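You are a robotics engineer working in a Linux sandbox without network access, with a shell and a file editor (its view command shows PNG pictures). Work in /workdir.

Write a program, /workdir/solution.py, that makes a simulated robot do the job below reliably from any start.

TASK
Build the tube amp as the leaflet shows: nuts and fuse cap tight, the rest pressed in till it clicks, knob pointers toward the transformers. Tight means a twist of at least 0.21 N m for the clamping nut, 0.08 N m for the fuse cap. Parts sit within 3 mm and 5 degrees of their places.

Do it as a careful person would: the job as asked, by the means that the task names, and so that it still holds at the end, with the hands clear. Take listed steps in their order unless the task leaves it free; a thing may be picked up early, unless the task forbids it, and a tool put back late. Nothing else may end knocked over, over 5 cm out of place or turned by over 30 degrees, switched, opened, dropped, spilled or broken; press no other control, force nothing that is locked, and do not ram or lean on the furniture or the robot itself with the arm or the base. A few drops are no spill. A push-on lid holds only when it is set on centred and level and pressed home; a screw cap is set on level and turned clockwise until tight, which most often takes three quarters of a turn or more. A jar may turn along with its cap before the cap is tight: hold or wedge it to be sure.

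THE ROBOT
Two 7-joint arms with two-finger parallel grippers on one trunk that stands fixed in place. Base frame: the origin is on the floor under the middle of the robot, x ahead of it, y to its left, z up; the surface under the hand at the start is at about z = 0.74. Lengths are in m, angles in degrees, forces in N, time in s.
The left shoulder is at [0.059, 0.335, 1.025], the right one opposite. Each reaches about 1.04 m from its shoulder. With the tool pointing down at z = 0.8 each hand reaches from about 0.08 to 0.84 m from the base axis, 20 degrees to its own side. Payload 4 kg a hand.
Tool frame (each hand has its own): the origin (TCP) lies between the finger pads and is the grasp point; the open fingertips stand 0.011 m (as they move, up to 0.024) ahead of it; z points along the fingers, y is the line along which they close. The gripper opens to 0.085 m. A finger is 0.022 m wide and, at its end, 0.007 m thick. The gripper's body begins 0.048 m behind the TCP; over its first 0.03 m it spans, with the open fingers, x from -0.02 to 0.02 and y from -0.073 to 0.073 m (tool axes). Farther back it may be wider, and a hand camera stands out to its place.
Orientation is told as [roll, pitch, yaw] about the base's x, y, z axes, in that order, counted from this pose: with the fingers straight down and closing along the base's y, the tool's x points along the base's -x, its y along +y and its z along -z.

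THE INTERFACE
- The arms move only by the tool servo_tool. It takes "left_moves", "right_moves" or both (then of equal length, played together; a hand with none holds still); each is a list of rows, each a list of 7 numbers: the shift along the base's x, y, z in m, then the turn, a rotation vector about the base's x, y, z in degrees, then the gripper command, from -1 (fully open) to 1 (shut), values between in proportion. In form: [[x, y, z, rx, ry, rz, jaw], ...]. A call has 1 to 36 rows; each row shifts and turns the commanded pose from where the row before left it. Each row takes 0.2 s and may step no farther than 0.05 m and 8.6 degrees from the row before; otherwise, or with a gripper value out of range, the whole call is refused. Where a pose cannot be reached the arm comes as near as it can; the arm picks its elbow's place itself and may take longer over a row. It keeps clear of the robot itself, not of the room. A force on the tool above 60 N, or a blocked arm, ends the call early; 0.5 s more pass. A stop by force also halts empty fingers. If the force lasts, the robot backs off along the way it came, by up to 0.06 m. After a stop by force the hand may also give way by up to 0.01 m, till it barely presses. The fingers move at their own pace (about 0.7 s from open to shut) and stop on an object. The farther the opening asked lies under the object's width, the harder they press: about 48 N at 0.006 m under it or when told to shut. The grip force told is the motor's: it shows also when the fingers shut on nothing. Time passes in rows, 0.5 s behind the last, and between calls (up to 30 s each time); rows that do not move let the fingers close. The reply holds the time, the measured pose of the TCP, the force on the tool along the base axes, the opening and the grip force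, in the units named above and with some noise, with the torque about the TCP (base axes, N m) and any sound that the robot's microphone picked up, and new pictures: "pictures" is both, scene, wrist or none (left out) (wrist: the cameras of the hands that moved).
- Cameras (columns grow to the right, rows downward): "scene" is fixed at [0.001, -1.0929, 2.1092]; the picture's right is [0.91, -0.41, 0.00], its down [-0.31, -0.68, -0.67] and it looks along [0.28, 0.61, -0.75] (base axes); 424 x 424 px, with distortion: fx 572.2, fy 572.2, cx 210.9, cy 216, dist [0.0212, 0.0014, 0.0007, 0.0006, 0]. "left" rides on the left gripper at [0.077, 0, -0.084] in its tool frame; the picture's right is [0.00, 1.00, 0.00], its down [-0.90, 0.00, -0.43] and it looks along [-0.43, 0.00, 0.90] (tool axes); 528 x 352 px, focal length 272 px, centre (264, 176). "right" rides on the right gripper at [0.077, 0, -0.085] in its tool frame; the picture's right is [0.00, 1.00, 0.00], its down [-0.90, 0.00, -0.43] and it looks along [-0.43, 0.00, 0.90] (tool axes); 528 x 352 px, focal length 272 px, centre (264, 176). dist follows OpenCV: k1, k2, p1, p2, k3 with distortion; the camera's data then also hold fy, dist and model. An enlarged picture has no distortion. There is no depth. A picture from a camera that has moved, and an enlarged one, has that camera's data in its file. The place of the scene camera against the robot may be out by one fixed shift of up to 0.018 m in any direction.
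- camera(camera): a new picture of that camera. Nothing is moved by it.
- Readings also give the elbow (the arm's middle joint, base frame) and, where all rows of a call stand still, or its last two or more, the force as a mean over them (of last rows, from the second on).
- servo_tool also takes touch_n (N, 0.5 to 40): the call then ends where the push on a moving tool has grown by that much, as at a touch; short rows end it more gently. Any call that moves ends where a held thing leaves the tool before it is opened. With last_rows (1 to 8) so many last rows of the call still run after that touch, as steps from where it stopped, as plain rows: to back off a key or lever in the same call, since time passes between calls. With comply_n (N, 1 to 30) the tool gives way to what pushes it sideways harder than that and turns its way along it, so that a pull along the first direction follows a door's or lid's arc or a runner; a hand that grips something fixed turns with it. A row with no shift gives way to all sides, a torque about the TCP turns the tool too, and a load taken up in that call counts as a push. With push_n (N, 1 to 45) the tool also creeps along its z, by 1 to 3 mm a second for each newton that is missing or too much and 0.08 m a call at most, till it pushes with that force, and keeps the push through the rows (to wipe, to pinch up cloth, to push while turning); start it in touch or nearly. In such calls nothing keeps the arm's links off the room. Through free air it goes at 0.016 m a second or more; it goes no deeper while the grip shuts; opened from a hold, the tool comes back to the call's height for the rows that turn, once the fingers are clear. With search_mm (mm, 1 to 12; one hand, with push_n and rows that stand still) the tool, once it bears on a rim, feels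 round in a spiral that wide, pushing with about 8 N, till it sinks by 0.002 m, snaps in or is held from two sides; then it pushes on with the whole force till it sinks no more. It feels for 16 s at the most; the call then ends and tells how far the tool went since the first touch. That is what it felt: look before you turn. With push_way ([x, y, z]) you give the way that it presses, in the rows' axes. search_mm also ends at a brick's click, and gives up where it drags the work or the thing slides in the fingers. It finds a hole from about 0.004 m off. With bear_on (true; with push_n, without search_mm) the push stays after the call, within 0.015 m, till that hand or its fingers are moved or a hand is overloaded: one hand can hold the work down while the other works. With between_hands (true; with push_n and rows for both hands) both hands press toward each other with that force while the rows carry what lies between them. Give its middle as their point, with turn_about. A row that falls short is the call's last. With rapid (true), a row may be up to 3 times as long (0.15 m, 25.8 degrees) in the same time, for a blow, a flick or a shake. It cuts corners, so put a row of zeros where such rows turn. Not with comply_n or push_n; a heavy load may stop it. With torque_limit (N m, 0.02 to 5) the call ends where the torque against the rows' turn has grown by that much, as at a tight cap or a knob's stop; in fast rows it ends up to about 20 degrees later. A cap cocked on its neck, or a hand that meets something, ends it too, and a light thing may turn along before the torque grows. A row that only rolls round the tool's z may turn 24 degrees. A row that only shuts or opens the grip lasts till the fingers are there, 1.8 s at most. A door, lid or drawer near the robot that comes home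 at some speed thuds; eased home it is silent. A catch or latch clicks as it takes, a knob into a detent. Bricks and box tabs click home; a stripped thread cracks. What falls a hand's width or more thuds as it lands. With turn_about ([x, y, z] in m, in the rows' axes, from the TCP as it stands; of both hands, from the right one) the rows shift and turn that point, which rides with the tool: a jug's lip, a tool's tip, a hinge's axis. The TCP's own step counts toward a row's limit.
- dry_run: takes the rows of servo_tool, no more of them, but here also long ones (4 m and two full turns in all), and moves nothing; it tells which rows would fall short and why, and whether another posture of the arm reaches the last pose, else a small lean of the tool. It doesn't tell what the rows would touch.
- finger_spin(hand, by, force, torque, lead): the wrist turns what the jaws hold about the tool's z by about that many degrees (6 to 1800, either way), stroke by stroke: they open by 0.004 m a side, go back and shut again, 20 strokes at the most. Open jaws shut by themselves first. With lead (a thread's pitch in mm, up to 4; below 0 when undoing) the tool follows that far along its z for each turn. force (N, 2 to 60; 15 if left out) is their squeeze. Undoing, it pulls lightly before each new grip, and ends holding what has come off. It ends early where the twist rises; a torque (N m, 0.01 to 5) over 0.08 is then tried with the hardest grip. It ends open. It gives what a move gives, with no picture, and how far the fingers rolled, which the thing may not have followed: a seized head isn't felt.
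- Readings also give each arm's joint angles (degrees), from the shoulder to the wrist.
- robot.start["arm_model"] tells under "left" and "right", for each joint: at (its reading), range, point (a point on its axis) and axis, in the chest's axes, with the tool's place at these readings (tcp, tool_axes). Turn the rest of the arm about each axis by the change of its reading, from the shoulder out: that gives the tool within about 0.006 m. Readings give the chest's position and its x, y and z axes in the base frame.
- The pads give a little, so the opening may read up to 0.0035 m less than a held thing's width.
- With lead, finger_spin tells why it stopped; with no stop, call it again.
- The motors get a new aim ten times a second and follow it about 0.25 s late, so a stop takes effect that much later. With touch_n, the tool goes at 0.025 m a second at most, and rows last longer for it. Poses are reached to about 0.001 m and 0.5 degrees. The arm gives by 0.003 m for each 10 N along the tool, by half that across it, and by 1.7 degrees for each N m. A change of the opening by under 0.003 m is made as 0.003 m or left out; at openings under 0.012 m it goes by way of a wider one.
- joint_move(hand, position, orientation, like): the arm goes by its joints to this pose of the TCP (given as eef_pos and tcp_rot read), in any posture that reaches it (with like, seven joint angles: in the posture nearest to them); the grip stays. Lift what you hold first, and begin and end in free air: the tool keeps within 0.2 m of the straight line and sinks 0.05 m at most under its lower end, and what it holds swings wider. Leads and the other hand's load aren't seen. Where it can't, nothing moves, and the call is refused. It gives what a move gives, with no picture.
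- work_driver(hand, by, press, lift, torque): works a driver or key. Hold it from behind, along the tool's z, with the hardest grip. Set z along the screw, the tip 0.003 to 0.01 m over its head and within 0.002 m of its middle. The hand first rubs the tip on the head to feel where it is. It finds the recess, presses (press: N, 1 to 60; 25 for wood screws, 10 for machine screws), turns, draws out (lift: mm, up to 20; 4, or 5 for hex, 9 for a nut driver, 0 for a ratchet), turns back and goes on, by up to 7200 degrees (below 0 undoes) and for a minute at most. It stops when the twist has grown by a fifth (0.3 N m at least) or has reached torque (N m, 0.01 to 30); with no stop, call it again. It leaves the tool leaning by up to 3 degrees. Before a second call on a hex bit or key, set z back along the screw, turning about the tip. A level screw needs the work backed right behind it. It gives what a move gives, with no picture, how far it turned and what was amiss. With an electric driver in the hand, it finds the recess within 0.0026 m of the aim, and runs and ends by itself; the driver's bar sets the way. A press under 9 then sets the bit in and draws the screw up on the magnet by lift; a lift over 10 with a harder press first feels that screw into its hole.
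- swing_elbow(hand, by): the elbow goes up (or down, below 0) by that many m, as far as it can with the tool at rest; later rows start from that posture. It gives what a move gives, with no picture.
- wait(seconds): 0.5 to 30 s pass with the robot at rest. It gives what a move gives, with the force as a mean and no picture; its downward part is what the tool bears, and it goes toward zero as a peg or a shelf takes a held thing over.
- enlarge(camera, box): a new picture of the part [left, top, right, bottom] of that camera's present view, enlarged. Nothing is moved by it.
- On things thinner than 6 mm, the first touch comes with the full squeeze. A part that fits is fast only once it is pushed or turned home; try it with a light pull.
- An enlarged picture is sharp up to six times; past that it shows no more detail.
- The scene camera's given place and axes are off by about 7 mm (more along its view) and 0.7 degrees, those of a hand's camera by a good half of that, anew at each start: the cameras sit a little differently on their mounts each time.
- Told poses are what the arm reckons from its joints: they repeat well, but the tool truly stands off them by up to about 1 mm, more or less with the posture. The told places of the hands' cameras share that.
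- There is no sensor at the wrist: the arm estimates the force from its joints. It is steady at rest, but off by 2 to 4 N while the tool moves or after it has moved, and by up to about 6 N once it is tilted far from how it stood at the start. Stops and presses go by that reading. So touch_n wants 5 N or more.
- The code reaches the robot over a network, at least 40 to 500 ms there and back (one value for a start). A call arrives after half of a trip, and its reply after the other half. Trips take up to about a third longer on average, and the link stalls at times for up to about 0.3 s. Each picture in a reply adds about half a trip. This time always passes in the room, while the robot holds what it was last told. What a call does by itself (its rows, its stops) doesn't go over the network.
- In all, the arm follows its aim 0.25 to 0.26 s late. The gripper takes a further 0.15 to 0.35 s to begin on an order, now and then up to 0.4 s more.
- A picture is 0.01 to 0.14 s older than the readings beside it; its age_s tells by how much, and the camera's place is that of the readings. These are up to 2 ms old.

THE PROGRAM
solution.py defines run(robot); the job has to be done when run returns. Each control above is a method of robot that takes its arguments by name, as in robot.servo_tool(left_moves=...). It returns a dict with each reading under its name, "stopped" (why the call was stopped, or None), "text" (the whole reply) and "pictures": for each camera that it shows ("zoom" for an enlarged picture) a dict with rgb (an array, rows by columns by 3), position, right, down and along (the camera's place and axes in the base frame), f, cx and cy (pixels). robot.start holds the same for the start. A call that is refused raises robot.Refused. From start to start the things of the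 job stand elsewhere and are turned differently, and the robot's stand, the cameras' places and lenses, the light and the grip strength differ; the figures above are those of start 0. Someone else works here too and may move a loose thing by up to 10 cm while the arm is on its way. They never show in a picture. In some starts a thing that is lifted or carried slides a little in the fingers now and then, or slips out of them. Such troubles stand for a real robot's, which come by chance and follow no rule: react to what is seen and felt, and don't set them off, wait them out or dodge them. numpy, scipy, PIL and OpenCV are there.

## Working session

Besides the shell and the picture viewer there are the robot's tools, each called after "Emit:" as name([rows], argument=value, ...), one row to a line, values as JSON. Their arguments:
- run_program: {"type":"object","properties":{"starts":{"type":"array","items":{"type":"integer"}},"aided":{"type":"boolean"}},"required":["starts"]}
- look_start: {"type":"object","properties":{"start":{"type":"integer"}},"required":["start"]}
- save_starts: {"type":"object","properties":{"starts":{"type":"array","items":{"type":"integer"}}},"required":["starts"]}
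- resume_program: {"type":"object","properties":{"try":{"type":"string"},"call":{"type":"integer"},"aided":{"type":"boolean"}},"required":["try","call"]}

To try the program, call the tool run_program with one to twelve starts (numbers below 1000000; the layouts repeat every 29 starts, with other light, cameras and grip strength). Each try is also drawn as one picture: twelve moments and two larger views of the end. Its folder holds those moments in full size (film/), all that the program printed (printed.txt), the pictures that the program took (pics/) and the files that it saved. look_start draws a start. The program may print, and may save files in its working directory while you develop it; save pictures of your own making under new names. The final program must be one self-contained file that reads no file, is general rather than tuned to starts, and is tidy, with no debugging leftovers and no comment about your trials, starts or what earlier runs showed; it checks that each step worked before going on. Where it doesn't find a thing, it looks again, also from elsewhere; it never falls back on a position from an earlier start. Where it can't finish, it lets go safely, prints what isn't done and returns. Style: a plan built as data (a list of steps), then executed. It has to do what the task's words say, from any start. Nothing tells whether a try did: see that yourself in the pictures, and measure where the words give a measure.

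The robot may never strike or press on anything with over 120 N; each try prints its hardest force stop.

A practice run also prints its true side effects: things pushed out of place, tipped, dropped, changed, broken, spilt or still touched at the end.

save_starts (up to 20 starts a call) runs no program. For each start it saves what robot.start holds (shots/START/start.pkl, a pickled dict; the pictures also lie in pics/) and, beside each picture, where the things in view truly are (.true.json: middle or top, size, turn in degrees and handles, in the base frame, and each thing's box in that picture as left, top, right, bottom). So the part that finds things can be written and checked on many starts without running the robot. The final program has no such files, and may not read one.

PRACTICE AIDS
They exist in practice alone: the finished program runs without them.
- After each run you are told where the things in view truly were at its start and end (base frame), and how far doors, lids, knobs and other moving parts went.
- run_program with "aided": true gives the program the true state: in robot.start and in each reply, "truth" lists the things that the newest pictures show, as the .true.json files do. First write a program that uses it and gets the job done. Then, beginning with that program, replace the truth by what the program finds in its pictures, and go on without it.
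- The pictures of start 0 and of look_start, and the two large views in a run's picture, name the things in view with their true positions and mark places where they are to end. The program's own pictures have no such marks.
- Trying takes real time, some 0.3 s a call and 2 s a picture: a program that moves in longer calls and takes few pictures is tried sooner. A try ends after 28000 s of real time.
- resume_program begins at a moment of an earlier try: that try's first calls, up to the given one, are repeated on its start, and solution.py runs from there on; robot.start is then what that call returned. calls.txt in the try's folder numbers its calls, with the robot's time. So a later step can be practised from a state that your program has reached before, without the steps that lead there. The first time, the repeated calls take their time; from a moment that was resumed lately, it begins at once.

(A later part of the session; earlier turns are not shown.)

Emit:
run_program(starts=[1021,1022,1023,1024,1025,1026,1027,1028,1029,1030,1031])

```text
start 1021: the program ran to its end; ended at 2502 s after 1003 calls; force stops 0; side effects: none; picture: runs/024_start1021/film.png
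truly, at the start (base frame, m): ring transformer middle [0.581, 0.307, 0.765], turned -137.0 degrees; ring transformer middle [0.571, 0.159, 0.765], turned -100.0 degrees; cartridge fuse middle [0.646, 0.172, 0.768], turned -88.0 degrees; clamping nut middle [0.427, 0.341, 0.755], turned -135.0 degrees; can capacitor middle [0.666, -0.305, 0.766], turned -7.0 degrees; power tube middle [0.486, 0.272, 0.767], turned -8.0 degrees; small tube middle [0.399, 0.209, 0.75], turned 25.0 degrees; tube shield middle [0.784, -0.156, 0.754], turned 2.0 degrees; pointer knob middle [0.766, -0.314, 0.762], turned 84.0 degrees; clamping nut middle [0.461, 0.094, 0.76], turned -140.0 degrees; can capacitor middle [0.514, -0.391, 0.766], turned 37.0 degrees; power tube middle [0.721, 0.174, 0.795], turned -88.0 degrees; small tube middle [0.644, 0.234, 0.784], turned -88.0 degrees; tube shield middle [0.473, -0.311, 0.766], turned 64.0 degrees; pointer knob middle [0.484, -0.08, 0.762], turned 65.0 degrees; rectifier tube middle [0.863, 0.253, 0.757], turned -168.0 degrees
truly, at the end (base frame, m): ring transformer middle [0.684, 0.078, 0.813], turned 176.0 degrees; ring transformer middle [0.689, -0.133, 0.813], turned -138.0 degrees; cartridge fuse middle [0.697, -0.027, 0.816], turned -135.0 degrees; clamping nut middle [0.689, -0.132, 0.834], turned 36.0 degrees; can capacitor middle [0.691, 0.018, 0.824], turned -168.0 degrees; power tube middle [0.63, 0.037, 0.843], turned 103.0 degrees; tube shield middle [0.579, 0.017, 0.83], turned -14.0 degrees; pointer knob middle [0.585, -0.142, 0.812], turned -89.0 degrees; clamping nut middle [0.683, 0.078, 0.834], turned -138.0 degrees; can capacitor middle [0.694, -0.072, 0.824], turned -100.0 degrees; power tube middle [0.634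, -0.095, 0.843], turned 137.0 degrees; small tube middle [0.579, 0.017, 0.828], turned -160.0 degrees; tube shield middle [0.582, -0.077, 0.83], turned 166.0 degrees; pointer knob middle [0.579, 0.082, 0.812], turned -89.0 degrees; rectifier tube middle [0.634, -0.029, 0.849], turned 142.0 degrees; fuse cap middle [0.696, -0.027, 0.824], turned -85.0 degrees
Mounted a fuse.
Mounted a ring transformer.
Mounted a ring transformer.
Mounted a fuse cap.
The clamping nut: the fingers did not close on it.
Mounted a clamping nut.
Mounted a clamping nut.
Mounted a can capacitor.
Mounted a can capacitor.
Mounted a lamp jewel.
Mounted a bridging link.
Mounted a pointer knob.
Mounted a pointer knob.
Mounted a small tube.
Mounted a small tube.
Mounted a tube shield.
Mounted a tube shield.
Mounted a power tube.
Mounted a power tube.
Mounted a rectifier tube.
The amp is built.

start 1022: the program ran to its end; ended at 1978 s after 913 calls; force stops 0; side effects: none; picture: runs/024_start1022/film.png
truly, at the start (base frame, m): ring transformer middle [0.499, 0.311, 0.765], turned 25.0 degrees; ring transformer middle [0.435, 0.217, 0.765], turned -123.0 degrees; cartridge fuse middle [0.566, 0.171, 0.768], turned -96.0 degrees; clamping nut middle [0.357, 0.255, 0.754], turned 32.0 degrees; can capacitor middle [0.507, -0.319, 0.766], turned 11.0 degrees; power tube middle [0.619, 0.337, 0.764], turned 138.0 degrees; small tube middle [0.408, 0.411, 0.75], turned 81.0 degrees; tube shield middle [0.392, -0.079, 0.766], turned -116.0 degrees; pointer knob middle [0.317, -0.287, 0.762], turned -19.0 degrees; clamping nut middle [0.358, 0.081, 0.76], turned -63.0 degrees; can capacitor middle [0.52, -0.206, 0.766], turned -101.0 degrees; power tube middle [0.416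, 0.132, 0.767], turned -77.0 degrees; small tube middle [0.573, 0.233, 0.784], turned -96.0 degrees; tube shield middle [0.321, -0.34, 0.766], turned 115.0 degrees; pointer knob middle [0.602, -0.227, 0.762], turned -117.0 degrees; rectifier tube middle [0.604, 0.224, 0.77], turned -165.0 degrees
truly, at the end (base frame, m): ring transformer middle [0.569, -0.136, 0.813], turned 0.0 degrees; ring transformer middle [0.591, 0.073, 0.813], turned -73.0 degrees; cartridge fuse middle [0.589, -0.032, 0.816], turned -145.0 degrees; clamping nut middle [0.568, -0.135, 0.834], turned -33.0 degrees; can capacitor middle [0.581, -0.077, 0.824], turned -92.0 degrees; power tube middle [0.533, 0.04, 0.843], turned 9.0 degrees; tube shield middle [0.469, -0.066, 0.83], turned -81.0 degrees; pointer knob middle [0.464, -0.131, 0.812], turned -97.0 degrees; clamping nut middle [0.591, 0.073, 0.834], turned -46.0 degrees; can capacitor middle [0.59, 0.013, 0.824], turned 147.0 degrees; power tube middle [0.519, -0.091, 0.843], turned -100.0 degrees; small tube middle [0.479, 0.027, 0.828], turned -174.0 degrees; tube shield middle [0.479, 0.027, 0.83], turned -66.0 degrees; pointer knob middle [0.488, 0.091, 0.812], turned -96.0 degrees; rectifier tube middle [0.528, -0.026, 0.849], turned 178.0 degrees; fuse cap middle [0.589, -0.032, 0.824], turned -46.0 degrees
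Mounted a fuse.
Mounted a ring transformer.
Mounted a ring transformer.
Mounted a fuse cap.
Mounted a clamping nut.
Mounted a clamping nut.
Mounted a can capacitor.
Mounted a can capacitor.
Mounted a lamp jewel.
Mounted a bridging link.
Mounted a pointer knob.
Mounted a pointer knob.
Mounted a small tube.
Mounted a small tube.
Mounted a tube shield.
Mounted a tube shield.
Mounted a power tube.
Mounted a power tube.
Mounted a rectifier tube.
The amp is built.

start 1023: the program ran to its end; ended at 2220 s after 1089 calls; force stops 0; side effects: none; picture: runs/024_start1023/film.png
truly, at the start (base frame, m): ring transformer middle [0.353, 0.398, 0.761], turned -142.0 degrees; ring transformer middle [0.427, 0.25, 0.765], turned 134.0 degrees; cartridge fuse middle [0.49, 0.232, 0.768], turned -86.0 degrees; clamping nut middle [0.282, 0.389, 0.754], turned 163.0 degrees; can capacitor middle [0.362, -0.027, 0.766], turned 168.0 degrees; power tube middle [0.494, 0.453, 0.755], turned -89.0 degrees; small tube middle [0.417, 0.319, 0.762], turned 121.0 degrees; tube shield middle [0.521, -0.307, 0.766], turned -89.0 degrees; pointer knob middle [0.418, -0.354, 0.754], turned -144.0 degrees; clamping nut middle [0.336, 0.165, 0.76], turned 24.0 degrees; can capacitor middle [0.376, -0.315, 0.766], turned 12.0 degrees; power tube middle [0.342, 0.061, 0.767], turned -104.0 degrees; small tube middle [0.646, 0.28, 0.75], turned 158.0 degrees; tube shield middle [0.327, -0.105, 0.766], turned 18.0 degrees; pointer knob middle [0.605, -0.185, 0.762], turned 88.0 degrees; rectifier tube middle [0.56, 0.3, 0.802], turned -86.0 degrees
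truly, at the end (base frame, m): ring transformer middle [0.546, -0.069, 0.813], turned 53.0 degrees; ring transformer middle [0.531, 0.141, 0.813], turned 76.0 degrees; cartridge fuse middle [0.548, 0.036, 0.816], turned -128.0 degrees; clamping nut middle [0.531, 0.14, 0.834], turned -137.0 degrees; can capacitor middle [0.547, -0.009, 0.824], turned 80.0 degrees; power tube middle [0.489, -0.034, 0.843], turned -142.0 degrees; small tube middle [0.429, 0.075, 0.828], turned 11.0 degrees; tube shield middle [0.429, 0.075, 0.83], turned 2.0 degrees; pointer knob middle [0.427, 0.14, 0.812], turned -86.0 degrees; clamping nut middle [0.546, -0.069, 0.834], turned -55.0 degrees; can capacitor middle [0.541, 0.081, 0.824], turned 158.0 degrees; power tube middle [0.48, 0.098, 0.843], turned -29.0 degrees; small tube middle [0.436, -0.019, 0.828], turned -149.0 degrees; tube shield middle [0.436, -0.019, 0.83], turned -97.0 degrees; pointer knob middle [0.442, -0.083, 0.812], turned -86.0 degrees; rectifier tube middle [0.487, 0.032, 0.849], turned -97.0 degrees
Mounted a fuse.
Mounted a ring transformer.
Mounted a ring transformer.
Mounted a fuse cap.
Mounted a clamping nut.
Mounted a clamping nut.
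Mounted a can capacitor.
Mounted a can capacitor.
Mounted a lamp jewel.
Mounted a bridging link.
The pointer knob: it does not stand rightly in its place.
Mounted a pointer knob.
Mounted a pointer knob.
Mounted a small tube.
Mounted a small tube.
Mounted a tube shield.
Mounted a tube shield.
Mounted a power tube.
Mounted a power tube.
Mounted a rectifier tube.
The amp is built.

start 1024: the program ran to its end; ended at 2024 s after 950 calls; force stops 0; side effects: none; picture: runs/024_start1024/film.png
truly, at the start (base frame, m): ring transformer middle [0.365, 0.308, 0.765], turned 122.0 degrees; ring transformer middle [0.314, 0.152, 0.765], turned 179.0 degrees; cartridge fuse middle [0.474, 0.203, 0.768], turned -87.0 degrees; clamping nut middle [0.279, 0.276, 0.76], turned -93.0 degrees; can capacitor middle [0.57, -0.189, 0.766], turned -35.0 degrees; power tube middle [0.543, 0.331, 0.795], turned -87.0 degrees; small tube middle [0.256, 0.388, 0.75], turned 103.0 degrees; tube shield middle [0.339, -0.3, 0.766], turned -42.0 degrees; pointer knob middle [0.601, -0.314, 0.762], turned -20.0 degrees; clamping nut middle [0.414, 0.193, 0.76], turned -151.0 degrees; can capacitor middle [0.332, -0.353, 0.766], turned -81.0 degrees; power tube middle [0.402, 0.241, 0.767], turned -122.0 degrees; small tube middle [0.628, 0.372, 0.75], turned -144.0 degrees; tube shield middle [0.659, -0.281, 0.754], turned -20.0 degrees; pointer knob middle [0.379, -0.313, 0.762], turned -97.0 degrees; rectifier tube middle [0.65, 0.305, 0.757], turned -144.0 degrees
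truly, at the end (base frame, m): ring transformer middle [0.514, 0.11, 0.813], turned 72.0 degrees; ring transformer middle [0.523, -0.099, 0.813], turned 117.0 degrees; cartridge fuse middle [0.528, 0.006, 0.816], turned -123.0 degrees; clamping nut middle [0.523, -0.1, 0.834], turned 178.0 degrees; can capacitor middle [0.526, -0.04, 0.824], turned -57.0 degrees; power tube middle [0.461, 0.069, 0.843], turned -100.0 degrees; tube shield middle [0.414, -0.047, 0.83], turned -136.0 degrees; pointer knob middle [0.409, 0.112, 0.812], turned -87.0 degrees; clamping nut middle [0.513, 0.11, 0.834], turned 150.0 degrees; can capacitor middle [0.522, 0.05, 0.824], turned -48.0 degrees; power tube middle [0.467, -0.063, 0.843], turned 44.0 degrees; small tube middle [0.41, 0.047, 0.828], turned -111.0 degrees; tube shield middle [0.41, 0.047, 0.83], turned 137.0 degrees; pointer knob middle [0.419, -0.112, 0.812], turned -87.0 degrees; rectifier tube middle [0.466, 0.003, 0.849], turned -32.0 degrees; fuse cap middle [0.528, 0.006, 0.824], turned -132.0 degrees
Mounted a fuse.
Mounted a ring transformer.
Mounted a ring transformer.
Mounted a fuse cap.
Mounted a clamping nut.
Mounted a clamping nut.
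Mounted a can capacitor.
Mounted a can capacitor.
Mounted a lamp jewel.
Mounted a bridging link.
Mounted a pointer knob.
Mounted a pointer knob.
Mounted a small tube.
Mounted a small tube.
Mounted a tube shield.
Mounted a tube shield.
Mounted a power tube.
Mounted a power tube.
Mounted a rectifier tube.
The amp is built.

start 1025: the program ran to its end; ended at 2657 s after 1134 calls; force stops 0; side effects: none; picture: runs/024_start1025/film.png
truly, at the start (base frame, m): ring transformer middle [0.452, 0.251, 0.765], turned 110.0 degrees; ring transformer middle [0.321, -0.034, 0.761], turned 40.0 degrees; cartridge fuse middle [0.522, 0.163, 0.768], turned -85.0 degrees; clamping nut middle [0.337, 0.252, 0.76], turned 29.0 degrees; can capacitor middle [0.642, -0.353, 0.776], turned -85.0 degrees; power tube middle [0.747, 0.262, 0.754], turned 6.0 degrees; small tube middle [0.511, 0.287, 0.784], turned -85.0 degrees; tube shield middle [0.456, -0.339, 0.766], turned 36.0 degrees; pointer knob middle [0.38, -0.221, 0.762], turned 22.0 degrees; clamping nut middle [0.298, 0.139, 0.754], turned 88.0 degrees; can capacitor middle [0.389, -0.406, 0.766], turned -26.0 degrees; power tube middle [0.686, -0.013, 0.755], turned 4.0 degrees; small tube middle [0.645, 0.324, 0.75], turned -17.0 degrees; tube shield middle [0.379, -0.125, 0.766], turned -95.0 degrees; pointer knob middle [0.335, -0.333, 0.754], turned 93.0 degrees; rectifier tube middle [0.591, 0.231, 0.802], turned -85.0 degrees
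truly, at the end (base frame, m): ring transformer middle [0.583, -0.138, 0.813], turned 73.0 degrees; ring transformer middle [0.565, 0.072, 0.813], turned 87.0 degrees; cartridge fuse middle [0.584, -0.032, 0.816], turned -97.0 degrees; clamping nut middle [0.583, -0.138, 0.834], turned -65.0 degrees; can capacitor middle [0.576, 0.012, 0.824], turned -89.0 degrees; power tube middle [0.514, 0.028, 0.843], turned 133.0 degrees; small tube middle [0.464, 0.004, 0.828], turned -163.0 degrees; tube shield middle [0.472, -0.089, 0.83], turned -51.0 degrees; pointer knob middle [0.48, -0.154, 0.812], turned -85.0 degrees; clamping nut middle [0.565, 0.071, 0.834], turned -55.0 degrees; can capacitor middle [0.584, -0.078, 0.824], turned -74.0 degrees; power tube middle [0.526, -0.104, 0.843], turned -74.0 degrees; small tube middle [0.472, -0.089, 0.828], turned 97.0 degrees; tube shield middle [0.464, 0.004, 0.83], turned 51.0 degrees; pointer knob middle [0.461, 0.069, 0.812], turned -85.0 degrees; rectifier tube middle [0.522, -0.038, 0.849], turned -117.0 degrees
Mounted a fuse.
Mounted a ring transformer.
Mounted a ring transformer.
Mounted a fuse cap.
Mounted a clamping nut.
Mounted a clamping nut.
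Mounted a can capacitor.
Mounted a can capacitor.
Mounted a lamp jewel.
Mounted a bridging link.
The pointer knob: it does not stand rightly in its place.
Mounted a pointer knob.
Mounted a pointer knob.
Mounted a small tube.
The small tube: it does not stand rightly in its place.
Mounted a small tube.
Mounted a tube shield.
Mounted a tube shield.
Mounted a power tube.
The power tube: it slipped out of the fingers.
Mounted a power tube.
Mounted a rectifier tube.
The amp is built.

start 1026: the program ran to its end; ended at 2071 s after 936 calls; force stops 0; side effects: none; picture: runs/024_start1026/film.png
truly, at the start (base frame, m): ring transformer middle [0.506, 0.239, 0.765], turned -96.0 degrees; ring transformer middle [0.353, 0.055, 0.763], turned 113.0 degrees; cartridge fuse middle [0.574, 0.119, 0.768], turned -96.0 degrees; clamping nut middle [0.547, 0.296, 0.753], turned -166.0 degrees; can capacitor middle [0.507, -0.464, 0.754], turned -38.0 degrees; power tube middle [0.426, 0.285, 0.766], turned -157.0 degrees; small tube middle [0.573, 0.363, 0.75], turned -71.0 degrees; tube shield middle [0.406, -0.087, 0.766], turned -41.0 degrees; pointer knob middle [0.565, -0.33, 0.762], turned -153.0 degrees; clamping nut middle [0.359, 0.137, 0.754], turned -26.0 degrees; can capacitor middle [0.424, -0.314, 0.766], turned 60.0 degrees; power tube middle [0.463, 0.142, 0.767], turned 6.0 degrees; small tube middle [0.58, 0.181, 0.784], turned -96.0 degrees; tube shield middle [0.332, -0.325, 0.766], turned -31.0 degrees; pointer knob middle [0.356, -0.212, 0.762], turned -43.0 degrees; rectifier tube middle [0.628, 0.316, 0.758], turned 110.0 degrees
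truly, at the end (base frame, m): ring transformer middle [0.598, 0.022, 0.813], turned -68.0 degrees; ring transformer middle [0.576, -0.187, 0.813], turned -20.0 degrees; cartridge fuse middle [0.596, -0.084, 0.816], turned -139.0 degrees; clamping nut middle [0.575, -0.188, 0.834], turned 55.0 degrees; can capacitor middle [0.597, -0.039, 0.824], turned 35.0 degrees; power tube middle [0.526, -0.143, 0.843], turned 65.0 degrees; tube shield middle [0.476, -0.118, 0.83], turned -9.0 degrees; pointer knob middle [0.471, -0.183, 0.812], turned -96.0 degrees; clamping nut middle [0.598, 0.021, 0.834], turned -151.0 degrees; can capacitor middle [0.588, -0.128, 0.824], turned 111.0 degrees; power tube middle [0.54, -0.012, 0.843], turned 111.0 degrees; small tube middle [0.476, -0.118, 0.828], turned -103.0 degrees; tube shield middle [0.486, -0.025, 0.83], turned -40.0 degrees; pointer knob middle [0.496, 0.039, 0.812], turned -96.0 degrees; rectifier tube middle [0.535, -0.078, 0.849], turned -60.0 degrees; fuse cap middle [0.597, -0.084, 0.824], turned 178.0 degrees
Mounted a fuse.
Mounted a ring transformer.
Mounted a ring transformer.
Mounted a fuse cap.
Mounted a clamping nut.
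Mounted a clamping nut.
Mounted a can capacitor.
Mounted a can capacitor.
Mounted a lamp jewel.
Mounted a bridging link.
Mounted a pointer knob.
Mounted a pointer knob.
Mounted a small tube.
Mounted a small tube.
Mounted a tube shield.
Mounted a tube shield.
Mounted a power tube.
Mounted a power tube.
Mounted a rectifier tube.
The amp is built.

start 1027: the program ran to its end; ended at 2260 s after 966 calls; force stops 0; side effects: none; picture: runs/024_start1027/film.png
truly, at the start (base frame, m): ring transformer middle [0.442, 0.468, 0.765], turned -34.0 degrees; ring transformer middle [0.399, 0.315, 0.765], turned -31.0 degrees; cartridge fuse middle [0.545, 0.32, 0.768], turned -83.0 degrees; clamping nut middle [0.334, 0.474, 0.754], turned -177.0 degrees; can capacitor middle [0.448, -0.228, 0.766], turned -1.0 degrees; power tube middle [0.693, 0.461, 0.755], turned -3.0 degrees; small tube middle [0.531, 0.443, 0.784], turned -83.0 degrees; tube shield middle [0.61, -0.198, 0.766], turned -169.0 degrees; pointer knob middle [0.723, -0.105, 0.756], turned 133.0 degrees; clamping nut middle [0.336, 0.201, 0.748], turned -87.0 degrees; can capacitor middle [0.383, -0.037, 0.766], turned -44.0 degrees; power tube middle [0.402, 0.202, 0.766], turned -38.0 degrees; small tube middle [0.389, 0.379, 0.762], turned -51.0 degrees; tube shield middle [0.546, -0.229, 0.766], turned -26.0 degrees; pointer knob middle [0.483, -0.101, 0.762], turned -137.0 degrees; rectifier tube middle [0.613, 0.39, 0.802], turned -83.0 degrees
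truly, at the end (base frame, m): ring transformer middle [0.592, 0.23, 0.813], turned -97.0 degrees; ring transformer middle [0.616, 0.021, 0.813], turned -48.0 degrees; cartridge fuse middle [0.613, 0.127, 0.816], turned -112.0 degrees; power tube middle [0.558, 0.054, 0.843], turned -156.0 degrees; small tube middle [0.504, 0.066, 0.828], turned -176.0 degrees; tube shield middle [0.504, 0.066, 0.83], turned -54.0 degrees; pointer knob middle [0.513, 0.002, 0.812], turned -85.0 degrees; power tube middle [0.542, 0.185, 0.843], turned 164.0 degrees; small tube middle [0.493, 0.16, 0.828], turned -151.0 degrees; tube shield middle [0.493, 0.16, 0.83], turned 142.0 degrees; pointer knob middle [0.487, 0.224, 0.812], turned -82.0 degrees; rectifier tube middle [0.552, 0.119, 0.849], turned -103.0 degrees; lamp jewel middle [0.494, 0.112, 0.808], turned 66.0 degrees
Mounted a fuse.
Mounted a ring transformer.
The ring transformer: the fingers did not close on it.
Mounted a ring transformer.
Mounted a fuse cap.
Mounted a clamping nut.
Mounted a clamping nut.
Mounted a can capacitor.
Mounted a can capacitor.
Mounted a lamp jewel.
Mounted a bridging link.
Mounted a pointer knob.
Mounted a pointer knob.
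Mounted a small tube.
Mounted a small tube.
Mounted a tube shield.
Mounted a tube shield.
Mounted a power tube.
Mounted a power tube.
Mounted a rectifier tube.
The amp is built.

start 1028: the program ran to its end; ended at 2445 s after 952 calls; force stops 0; side effects: none; picture: runs/024_start1028/film.png
truly, at the start (base frame, m): ring transformer middle [0.533, 0.191, 0.765], turned 116.0 degrees; ring transformer middle [0.396, 0.017, 0.765], turned -71.0 degrees; cartridge fuse middle [0.584, 0.081, 0.768], turned -94.0 degrees; clamping nut middle [0.399, 0.233, 0.76], turned -117.0 degrees; can capacitor middle [0.473, -0.298, 0.766], turned 49.0 degrees; power tube middle [0.629, 0.284, 0.755], turned 53.0 degrees; small tube middle [0.586, 0.278, 0.75], turned -133.0 degrees; tube shield middle [0.671, -0.217, 0.765], turned -60.0 degrees; pointer knob middle [0.43, -0.152, 0.762], turned 168.0 degrees; clamping nut middle [0.406, -0.054, 0.76], turned -87.0 degrees; can capacitor middle [0.473, -0.399, 0.766], turned -100.0 degrees; power tube middle [0.659, 0.075, 0.795], turned -94.0 degrees; small tube middle [0.464, 0.237, 0.762], turned -78.0 degrees; tube shield middle [0.653, -0.315, 0.766], turned 46.0 degrees; pointer knob middle [0.326, -0.399, 0.754], turned 84.0 degrees; rectifier tube middle [0.663, 0.137, 0.802], turned -94.0 degrees
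truly, at the end (base frame, m): ring transformer middle [0.612, -0.017, 0.813], turned 145.0 degrees; ring transformer middle [0.596, -0.226, 0.813], turned -142.0 degrees; cartridge fuse middle [0.614, -0.122, 0.816], turned -139.0 degrees; clamping nut middle [0.595, -0.226, 0.834], turned 136.0 degrees; can capacitor middle [0.613, -0.077, 0.824], turned 121.0 degrees; power tube middle [0.555, -0.051, 0.843], turned -112.0 degrees; small tube middle [0.501, -0.066, 0.828], turned -135.0 degrees; tube shield middle [0.501, -0.066, 0.83], turned 116.0 degrees; pointer knob middle [0.491, -0.225, 0.812], turned -94.0 degrees; clamping nut middle [0.611, -0.017, 0.834], turned -100.0 degrees; can capacitor middle [0.606, -0.165, 0.826], turned -86.0 degrees; power tube middle [0.545, -0.183, 0.843], turned 160.0 degrees; small tube middle [0.494, -0.16, 0.828], turned -41.0 degrees; tube shield middle [0.494, -0.16, 0.83], turned -94.0 degrees; pointer knob middle [0.508, -0.002, 0.812], turned -95.0 degrees; rectifier tube middle [0.552, -0.117, 0.849], turned -133.0 degrees
Mounted a fuse.
Mounted a ring transformer.
Mounted a ring transformer.
Mounted a fuse cap.
Mounted a clamping nut.
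Mounted a clamping nut.
Mounted a can capacitor.
Mounted a can capacitor.
Mounted a lamp jewel.
Mounted a bridging link.
Mounted a pointer knob.
Mounted a pointer knob.
Mounted a small tube.
Mounted a small tube.
Mounted a tube shield.
Mounted a tube shield.
Mounted a power tube.
Mounted a power tube.
Mounted a rectifier tube.
The amp is built.

start 1029: the program ran to its end; ended at 1931 s after 879 calls; force stops 0; side effects: none; picture: runs/024_start1029/film.png
truly, at the start (base frame, m): ring transformer middle [0.251, 0.25, 0.765], turned 14.0 degrees; ring transformer middle [0.288, 0.021, 0.765], turned 110.0 degrees; cartridge fuse middle [0.452, 0.119, 0.768], turned -88.0 degrees; clamping nut middle [0.264, 0.165, 0.76], turned -108.0 degrees; can capacitor middle [0.344, -0.385, 0.766], turned -97.0 degrees; power tube middle [0.522, 0.246, 0.795], turned -88.0 degrees; small tube middle [0.545, 0.372, 0.75], turned 76.0 degrees; tube shield middle [0.346, -0.431, 0.766], turned 104.0 degrees; pointer knob middle [0.36, -0.264, 0.762], turned -150.0 degrees; clamping nut middle [0.264, -0.065, 0.76], turned -92.0 degrees; can capacitor middle [0.456, -0.348, 0.766], turned 83.0 degrees; power tube middle [0.378, 0.109, 0.767], turned -11.0 degrees; small tube middle [0.45, 0.181, 0.784], turned -88.0 degrees; tube shield middle [0.538, -0.335, 0.766], turned -33.0 degrees; pointer knob middle [0.565, -0.122, 0.762], turned 166.0 degrees; rectifier tube middle [0.525, 0.184, 0.802], turned -88.0 degrees
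truly, at the end (base frame, m): ring transformer middle [0.491, 0.026, 0.813], turned -38.0 degrees; ring transformer middle [0.499, -0.184, 0.813], turned 28.0 degrees; cartridge fuse middle [0.504, -0.079, 0.816], turned -151.0 degrees; clamping nut middle [0.498, -0.185, 0.834], turned 149.0 degrees; can capacitor middle [0.499, -0.035, 0.824], turned -62.0 degrees; power tube middle [0.438, -0.016, 0.843], turned -91.0 degrees; small tube middle [0.39, -0.131, 0.828], turned -146.0 degrees; tube shield middle [0.39, -0.131, 0.83], turned -43.0 degrees; clamping nut middle [0.49, 0.025, 0.834], turned -73.0 degrees; can capacitor middle [0.502, -0.124, 0.824], turned 82.0 degrees; power tube middle [0.443, -0.148, 0.843], turned 43.0 degrees; small tube middle [0.387, -0.037, 0.828], turned -107.0 degrees; tube shield middle [0.387, -0.037, 0.83], turned 165.0 degrees; pointer knob middle [0.395, -0.195, 0.812], turned -88.0 degrees; rectifier tube middle [0.442, -0.082, 0.849], turned -108.0 degrees; fuse cap middle [0.504, -0.079, 0.823], turned -130.0 degrees
Mounted a fuse.
Mounted a ring transformer.
Mounted a ring transformer.
Mounted a fuse cap.
Mounted a clamping nut.
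Mounted a clamping nut.
Mounted a can capacitor.
Mounted a can capacitor.
Mounted a lamp jewel.
Mounted a bridging link.
Mounted a pointer knob.
Mounted a pointer knob.
Mounted a small tube.
Mounted a small tube.
Mounted a tube shield.
Mounted a tube shield.
Mounted a power tube.
Mounted a power tube.
Mounted a rectifier tube.
The amp is built.

start 1030: the program ran to its end; ended at 2481 s after 1018 calls; force stops 0; side effects: none; picture: runs/024_start1030/film.png
truly, at the start (base frame, m): ring transformer middle [0.502, 0.251, 0.765], turned -95.0 degrees; ring transformer middle [0.349, 0.023, 0.765], turned -58.0 degrees; cartridge fuse middle [0.556, 0.181, 0.768], turned -94.0 degrees; clamping nut middle [0.391, 0.363, 0.754], turned -173.0 degrees; can capacitor middle [0.703, -0.42, 0.754], turned -59.0 degrees; power tube middle [0.72, 0.371, 0.755], turned -139.0 degrees; small tube middle [0.563, 0.305, 0.784], turned -94.0 degrees; tube shield middle [0.38, -0.455, 0.754], turned -127.0 degrees; pointer knob middle [0.31, -0.278, 0.756], turned 0.0 degrees; clamping nut middle [0.374, 0.095, 0.76], turned 55.0 degrees; can capacitor middle [0.467, -0.284, 0.766], turned -30.0 degrees; power tube middle [0.45, 0.178, 0.767], turned 79.0 degrees; small tube middle [0.408, 0.27, 0.762], turned 167.0 degrees; tube shield middle [0.365, -0.247, 0.766], turned -127.0 degrees; pointer knob middle [0.402, -0.056, 0.762], turned 71.0 degrees; rectifier tube middle [0.629, 0.236, 0.781], turned -85.0 degrees
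truly, at the end (base frame, m): ring transformer middle [0.572, -0.126, 0.813], turned -100.0 degrees; ring transformer middle [0.585, 0.085, 0.813], turned 10.0 degrees; cartridge fuse middle [0.588, -0.021, 0.816], turned -132.0 degrees; clamping nut middle [0.571, -0.125, 0.834], turned 52.0 degrees; can capacitor middle [0.587, 0.024, 0.824], turned -6.0 degrees; power tube middle [0.52, -0.083, 0.843], turned 56.0 degrees; small tube middle [0.475, 0.033, 0.828], turned 180.0 degrees; tube shield middle [0.475, 0.033, 0.83], turned -156.0 degrees; pointer knob middle [0.467, -0.126, 0.812], turned -94.0 degrees; clamping nut middle [0.585, 0.084, 0.834], turned 80.0 degrees; can capacitor middle [0.581, -0.066, 0.824], turned -71.0 degrees; power tube middle [0.528, 0.049, 0.843], turned -37.0 degrees; tube shield middle [0.469, -0.061, 0.83], turned 112.0 degrees; pointer knob middle [0.481, 0.098, 0.812], turned -93.0 degrees; rectifier tube middle [0.526, -0.017, 0.849], turned -171.0 degrees; fuse cap middle [0.588, -0.021, 0.824], turned 169.0 degrees
Mounted a fuse.
Mounted a ring transformer.
Mounted a ring transformer.
Mounted a fuse cap.
Mounted a clamping nut.
Mounted a clamping nut.
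Mounted a can capacitor.
Mounted a can capacitor.
Mounted a lamp jewel.
Mounted a bridging link.
Mounted a pointer knob.
The pointer knob: it does not stand rightly in its place.
Mounted a pointer knob.
Mounted a small tube.
Mounted a small tube.
Mounted a tube shield.
Mounted a tube shield.
Mounted a power tube.
Mounted a power tube.
Mounted a rectifier tube.
The amp is built.

start 1031: the program ran to its end; ended at 2030 s after 910 calls; force stops 0; side effects: none; picture: runs/024_start1031/film.png
truly, at the start (base frame, m): ring transformer middle [0.467, 0.259, 0.765], turned 172.0 degrees; ring transformer middle [0.354, 0.154, 0.765], turned 30.0 degrees; cartridge fuse middle [0.559, 0.159, 0.768], turned -93.0 degrees; clamping nut middle [0.375, 0.246, 0.76], turned 1.0 degrees; can capacitor middle [0.634, -0.247, 0.766], turned 32.0 degrees; small tube middle [0.405, 0.319, 0.762], turned -125.0 degrees; tube shield middle [0.573, -0.222, 0.766], turned 167.0 degrees; pointer knob middle [0.373, -0.162, 0.762], turned 10.0 degrees; clamping nut middle [0.407, 0.033, 0.76], turned -57.0 degrees; can capacitor middle [0.394, -0.414, 0.76], turned -7.0 degrees; power tube middle [0.707, -0.024, 0.754], turned 179.0 degrees; small tube middle [0.349, 0.312, 0.757], turned 103.0 degrees; tube shield middle [0.694, -0.301, 0.753], turned 14.0 degrees; pointer knob middle [0.38, -0.224, 0.762], turned -137.0 degrees; rectifier tube middle [0.637, 0.217, 0.802], turned -93.0 degrees; fuse cap middle [0.337, -0.306, 0.765], turned 117.0 degrees
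truly, at the end (base frame, m): ring transformer middle [0.588, 0.062, 0.813], turned 170.0 degrees; ring transformer middle [0.577, -0.147, 0.813], turned -47.0 degrees; cartridge fuse middle [0.593, -0.043, 0.816], turned -141.0 degrees; clamping nut middle [0.577, -0.147, 0.834], turned -80.0 degrees; can capacitor middle [0.586, -0.088, 0.824], turned -120.0 degrees; power tube middle [0.532, 0.026, 0.843], turned -106.0 degrees; tube shield middle [0.479, 0.01, 0.83], turned -46.0 degrees; pointer knob middle [0.485, 0.075, 0.812], turned -93.0 degrees; clamping nut middle [0.588, 0.062, 0.834], turned -32.0 degrees; can capacitor middle [0.591, 0.002, 0.824], turned 119.0 degrees; power tube middle [0.525, -0.105, 0.843], turned -60.0 degrees; tube shield middle [0.474, -0.084, 0.83], turned 117.0 degrees; pointer knob middle [0.472, -0.149, 0.812], turned -93.0 degrees; rectifier tube middle [0.53, -0.04, 0.849], turned -150.0 degrees; fuse cap middle [0.592, -0.043, 0.824], turned 112.0 degrees; lamp jewel middle [0.472, -0.036, 0.808], turned 14.0 degrees
Mounted a fuse.
Mounted a ring transformer.
Mounted a ring transformer.
Mounted a fuse cap.
Mounted a clamping nut.
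Mounted a clamping nut.
Mounted a can capacitor.
Mounted a can capacitor.
Mounted a lamp jewel.
The bridging link: the fingers did not close on it.
Mounted a bridging link.
Mounted a pointer knob.
Mounted a pointer knob.
Mounted a small tube.
Mounted a small tube.
Mounted a tube shield.
Mounted a tube shield.
Mounted a power tube.
Mounted a power tube.
Mounted a rectifier tube.
The amp is built.
```

```bash
cd /workdir && ls && ls runs | tail -15 && ls runs/024_start1028 && ls runs/024_start1028/pics | tail -30 && cat runs/024_start1028/printed.txt | tail -60
```

```text
__pycache__
build.py
cal.pkl
collect1.py
dev.py
ex.py
labels.pkl
leaf.pkl
net
pics
runs
shots
sol.py
solution.py
src
src_015
start0
test1.py
tools
023_start25
023_start27
023_start30
023_start4
024_start1021
024_start1022
024_start1023
024_start1024
024_start1025
024_start1026
024_start1027
024_start1028
024_start1029
024_start1030
024_start1031
calls.txt
film
film.png
pics
printed.txt
solution.py
912_zoom.json
912_zoom.png
916_zoom.json
916_zoom.png
929_zoom.json
929_zoom.png
932_zoom.json
932_zoom.png
935_zoom.json
935_zoom.png
946_zoom.json
946_zoom.png
947_zoom.json
947_zoom.png
960_zoom.json
960_zoom.png
963_zoom.json
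963_zoom.png
967_zoom.json
967_zoom.png
978_zoom.json
978_zoom.png
979_zoom.json
979_zoom.png
990_zoom.json
990_zoom.png
993_zoom.json
993_zoom.png
996_zoom.json
996_zoom.png
Mounted a fuse.
Mounted a ring transformer.
Mounted a ring transformer.
Mounted a fuse cap.
Mounted a clamping nut.
Mounted a clamping nut.
Mounted a can capacitor.
Mounted a can capacitor.
Mounted a lamp jewel.
Mounted a bridging link.
Mounted a pointer knob.
Mounted a pointer knob.
Mounted a small tube.
Mounted a small tube.
Mounted a tube shield.
Mounted a tube shield.
Mounted a power tube.
Mounted a power tube.
Mounted a rectifier tube.
The amp is built.
```

```bash
cd /workdir && wc solution.py && ls src tools
```

```text
  3273  14958 206989 solution.py
src:
00_head.py
10_geometry.py
20_hand.py
30_edges.py
40_parts.py
50_arm.py
55_spotter.py
60_finding.py
70_bench.py
75_lookout.py
80_planner.py
90_job.py
99_weights.py

tools:
ba0.py
bench0.py
chassis0.py
chassis1.py
chassis2.py
close.py
comp.py
crop.py
dat.py
dev_wrapper.py
ed.py
extra.py
geo.py
he.py
label0.py
label1.py
label2.py
label3.py
label4.py
leaf0.py
leaf1.py
mock.py
mont.py
mos2.py
mosaic.py
ori.py
ori2.py
ori3.py
parts0.py
plantest.py
pt1.py
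runs.py
sh.py
sheet.py
show.py
side0.py
stats.py
synplan.py
synth.py
tilt.py
tsum.py
vis.py
```

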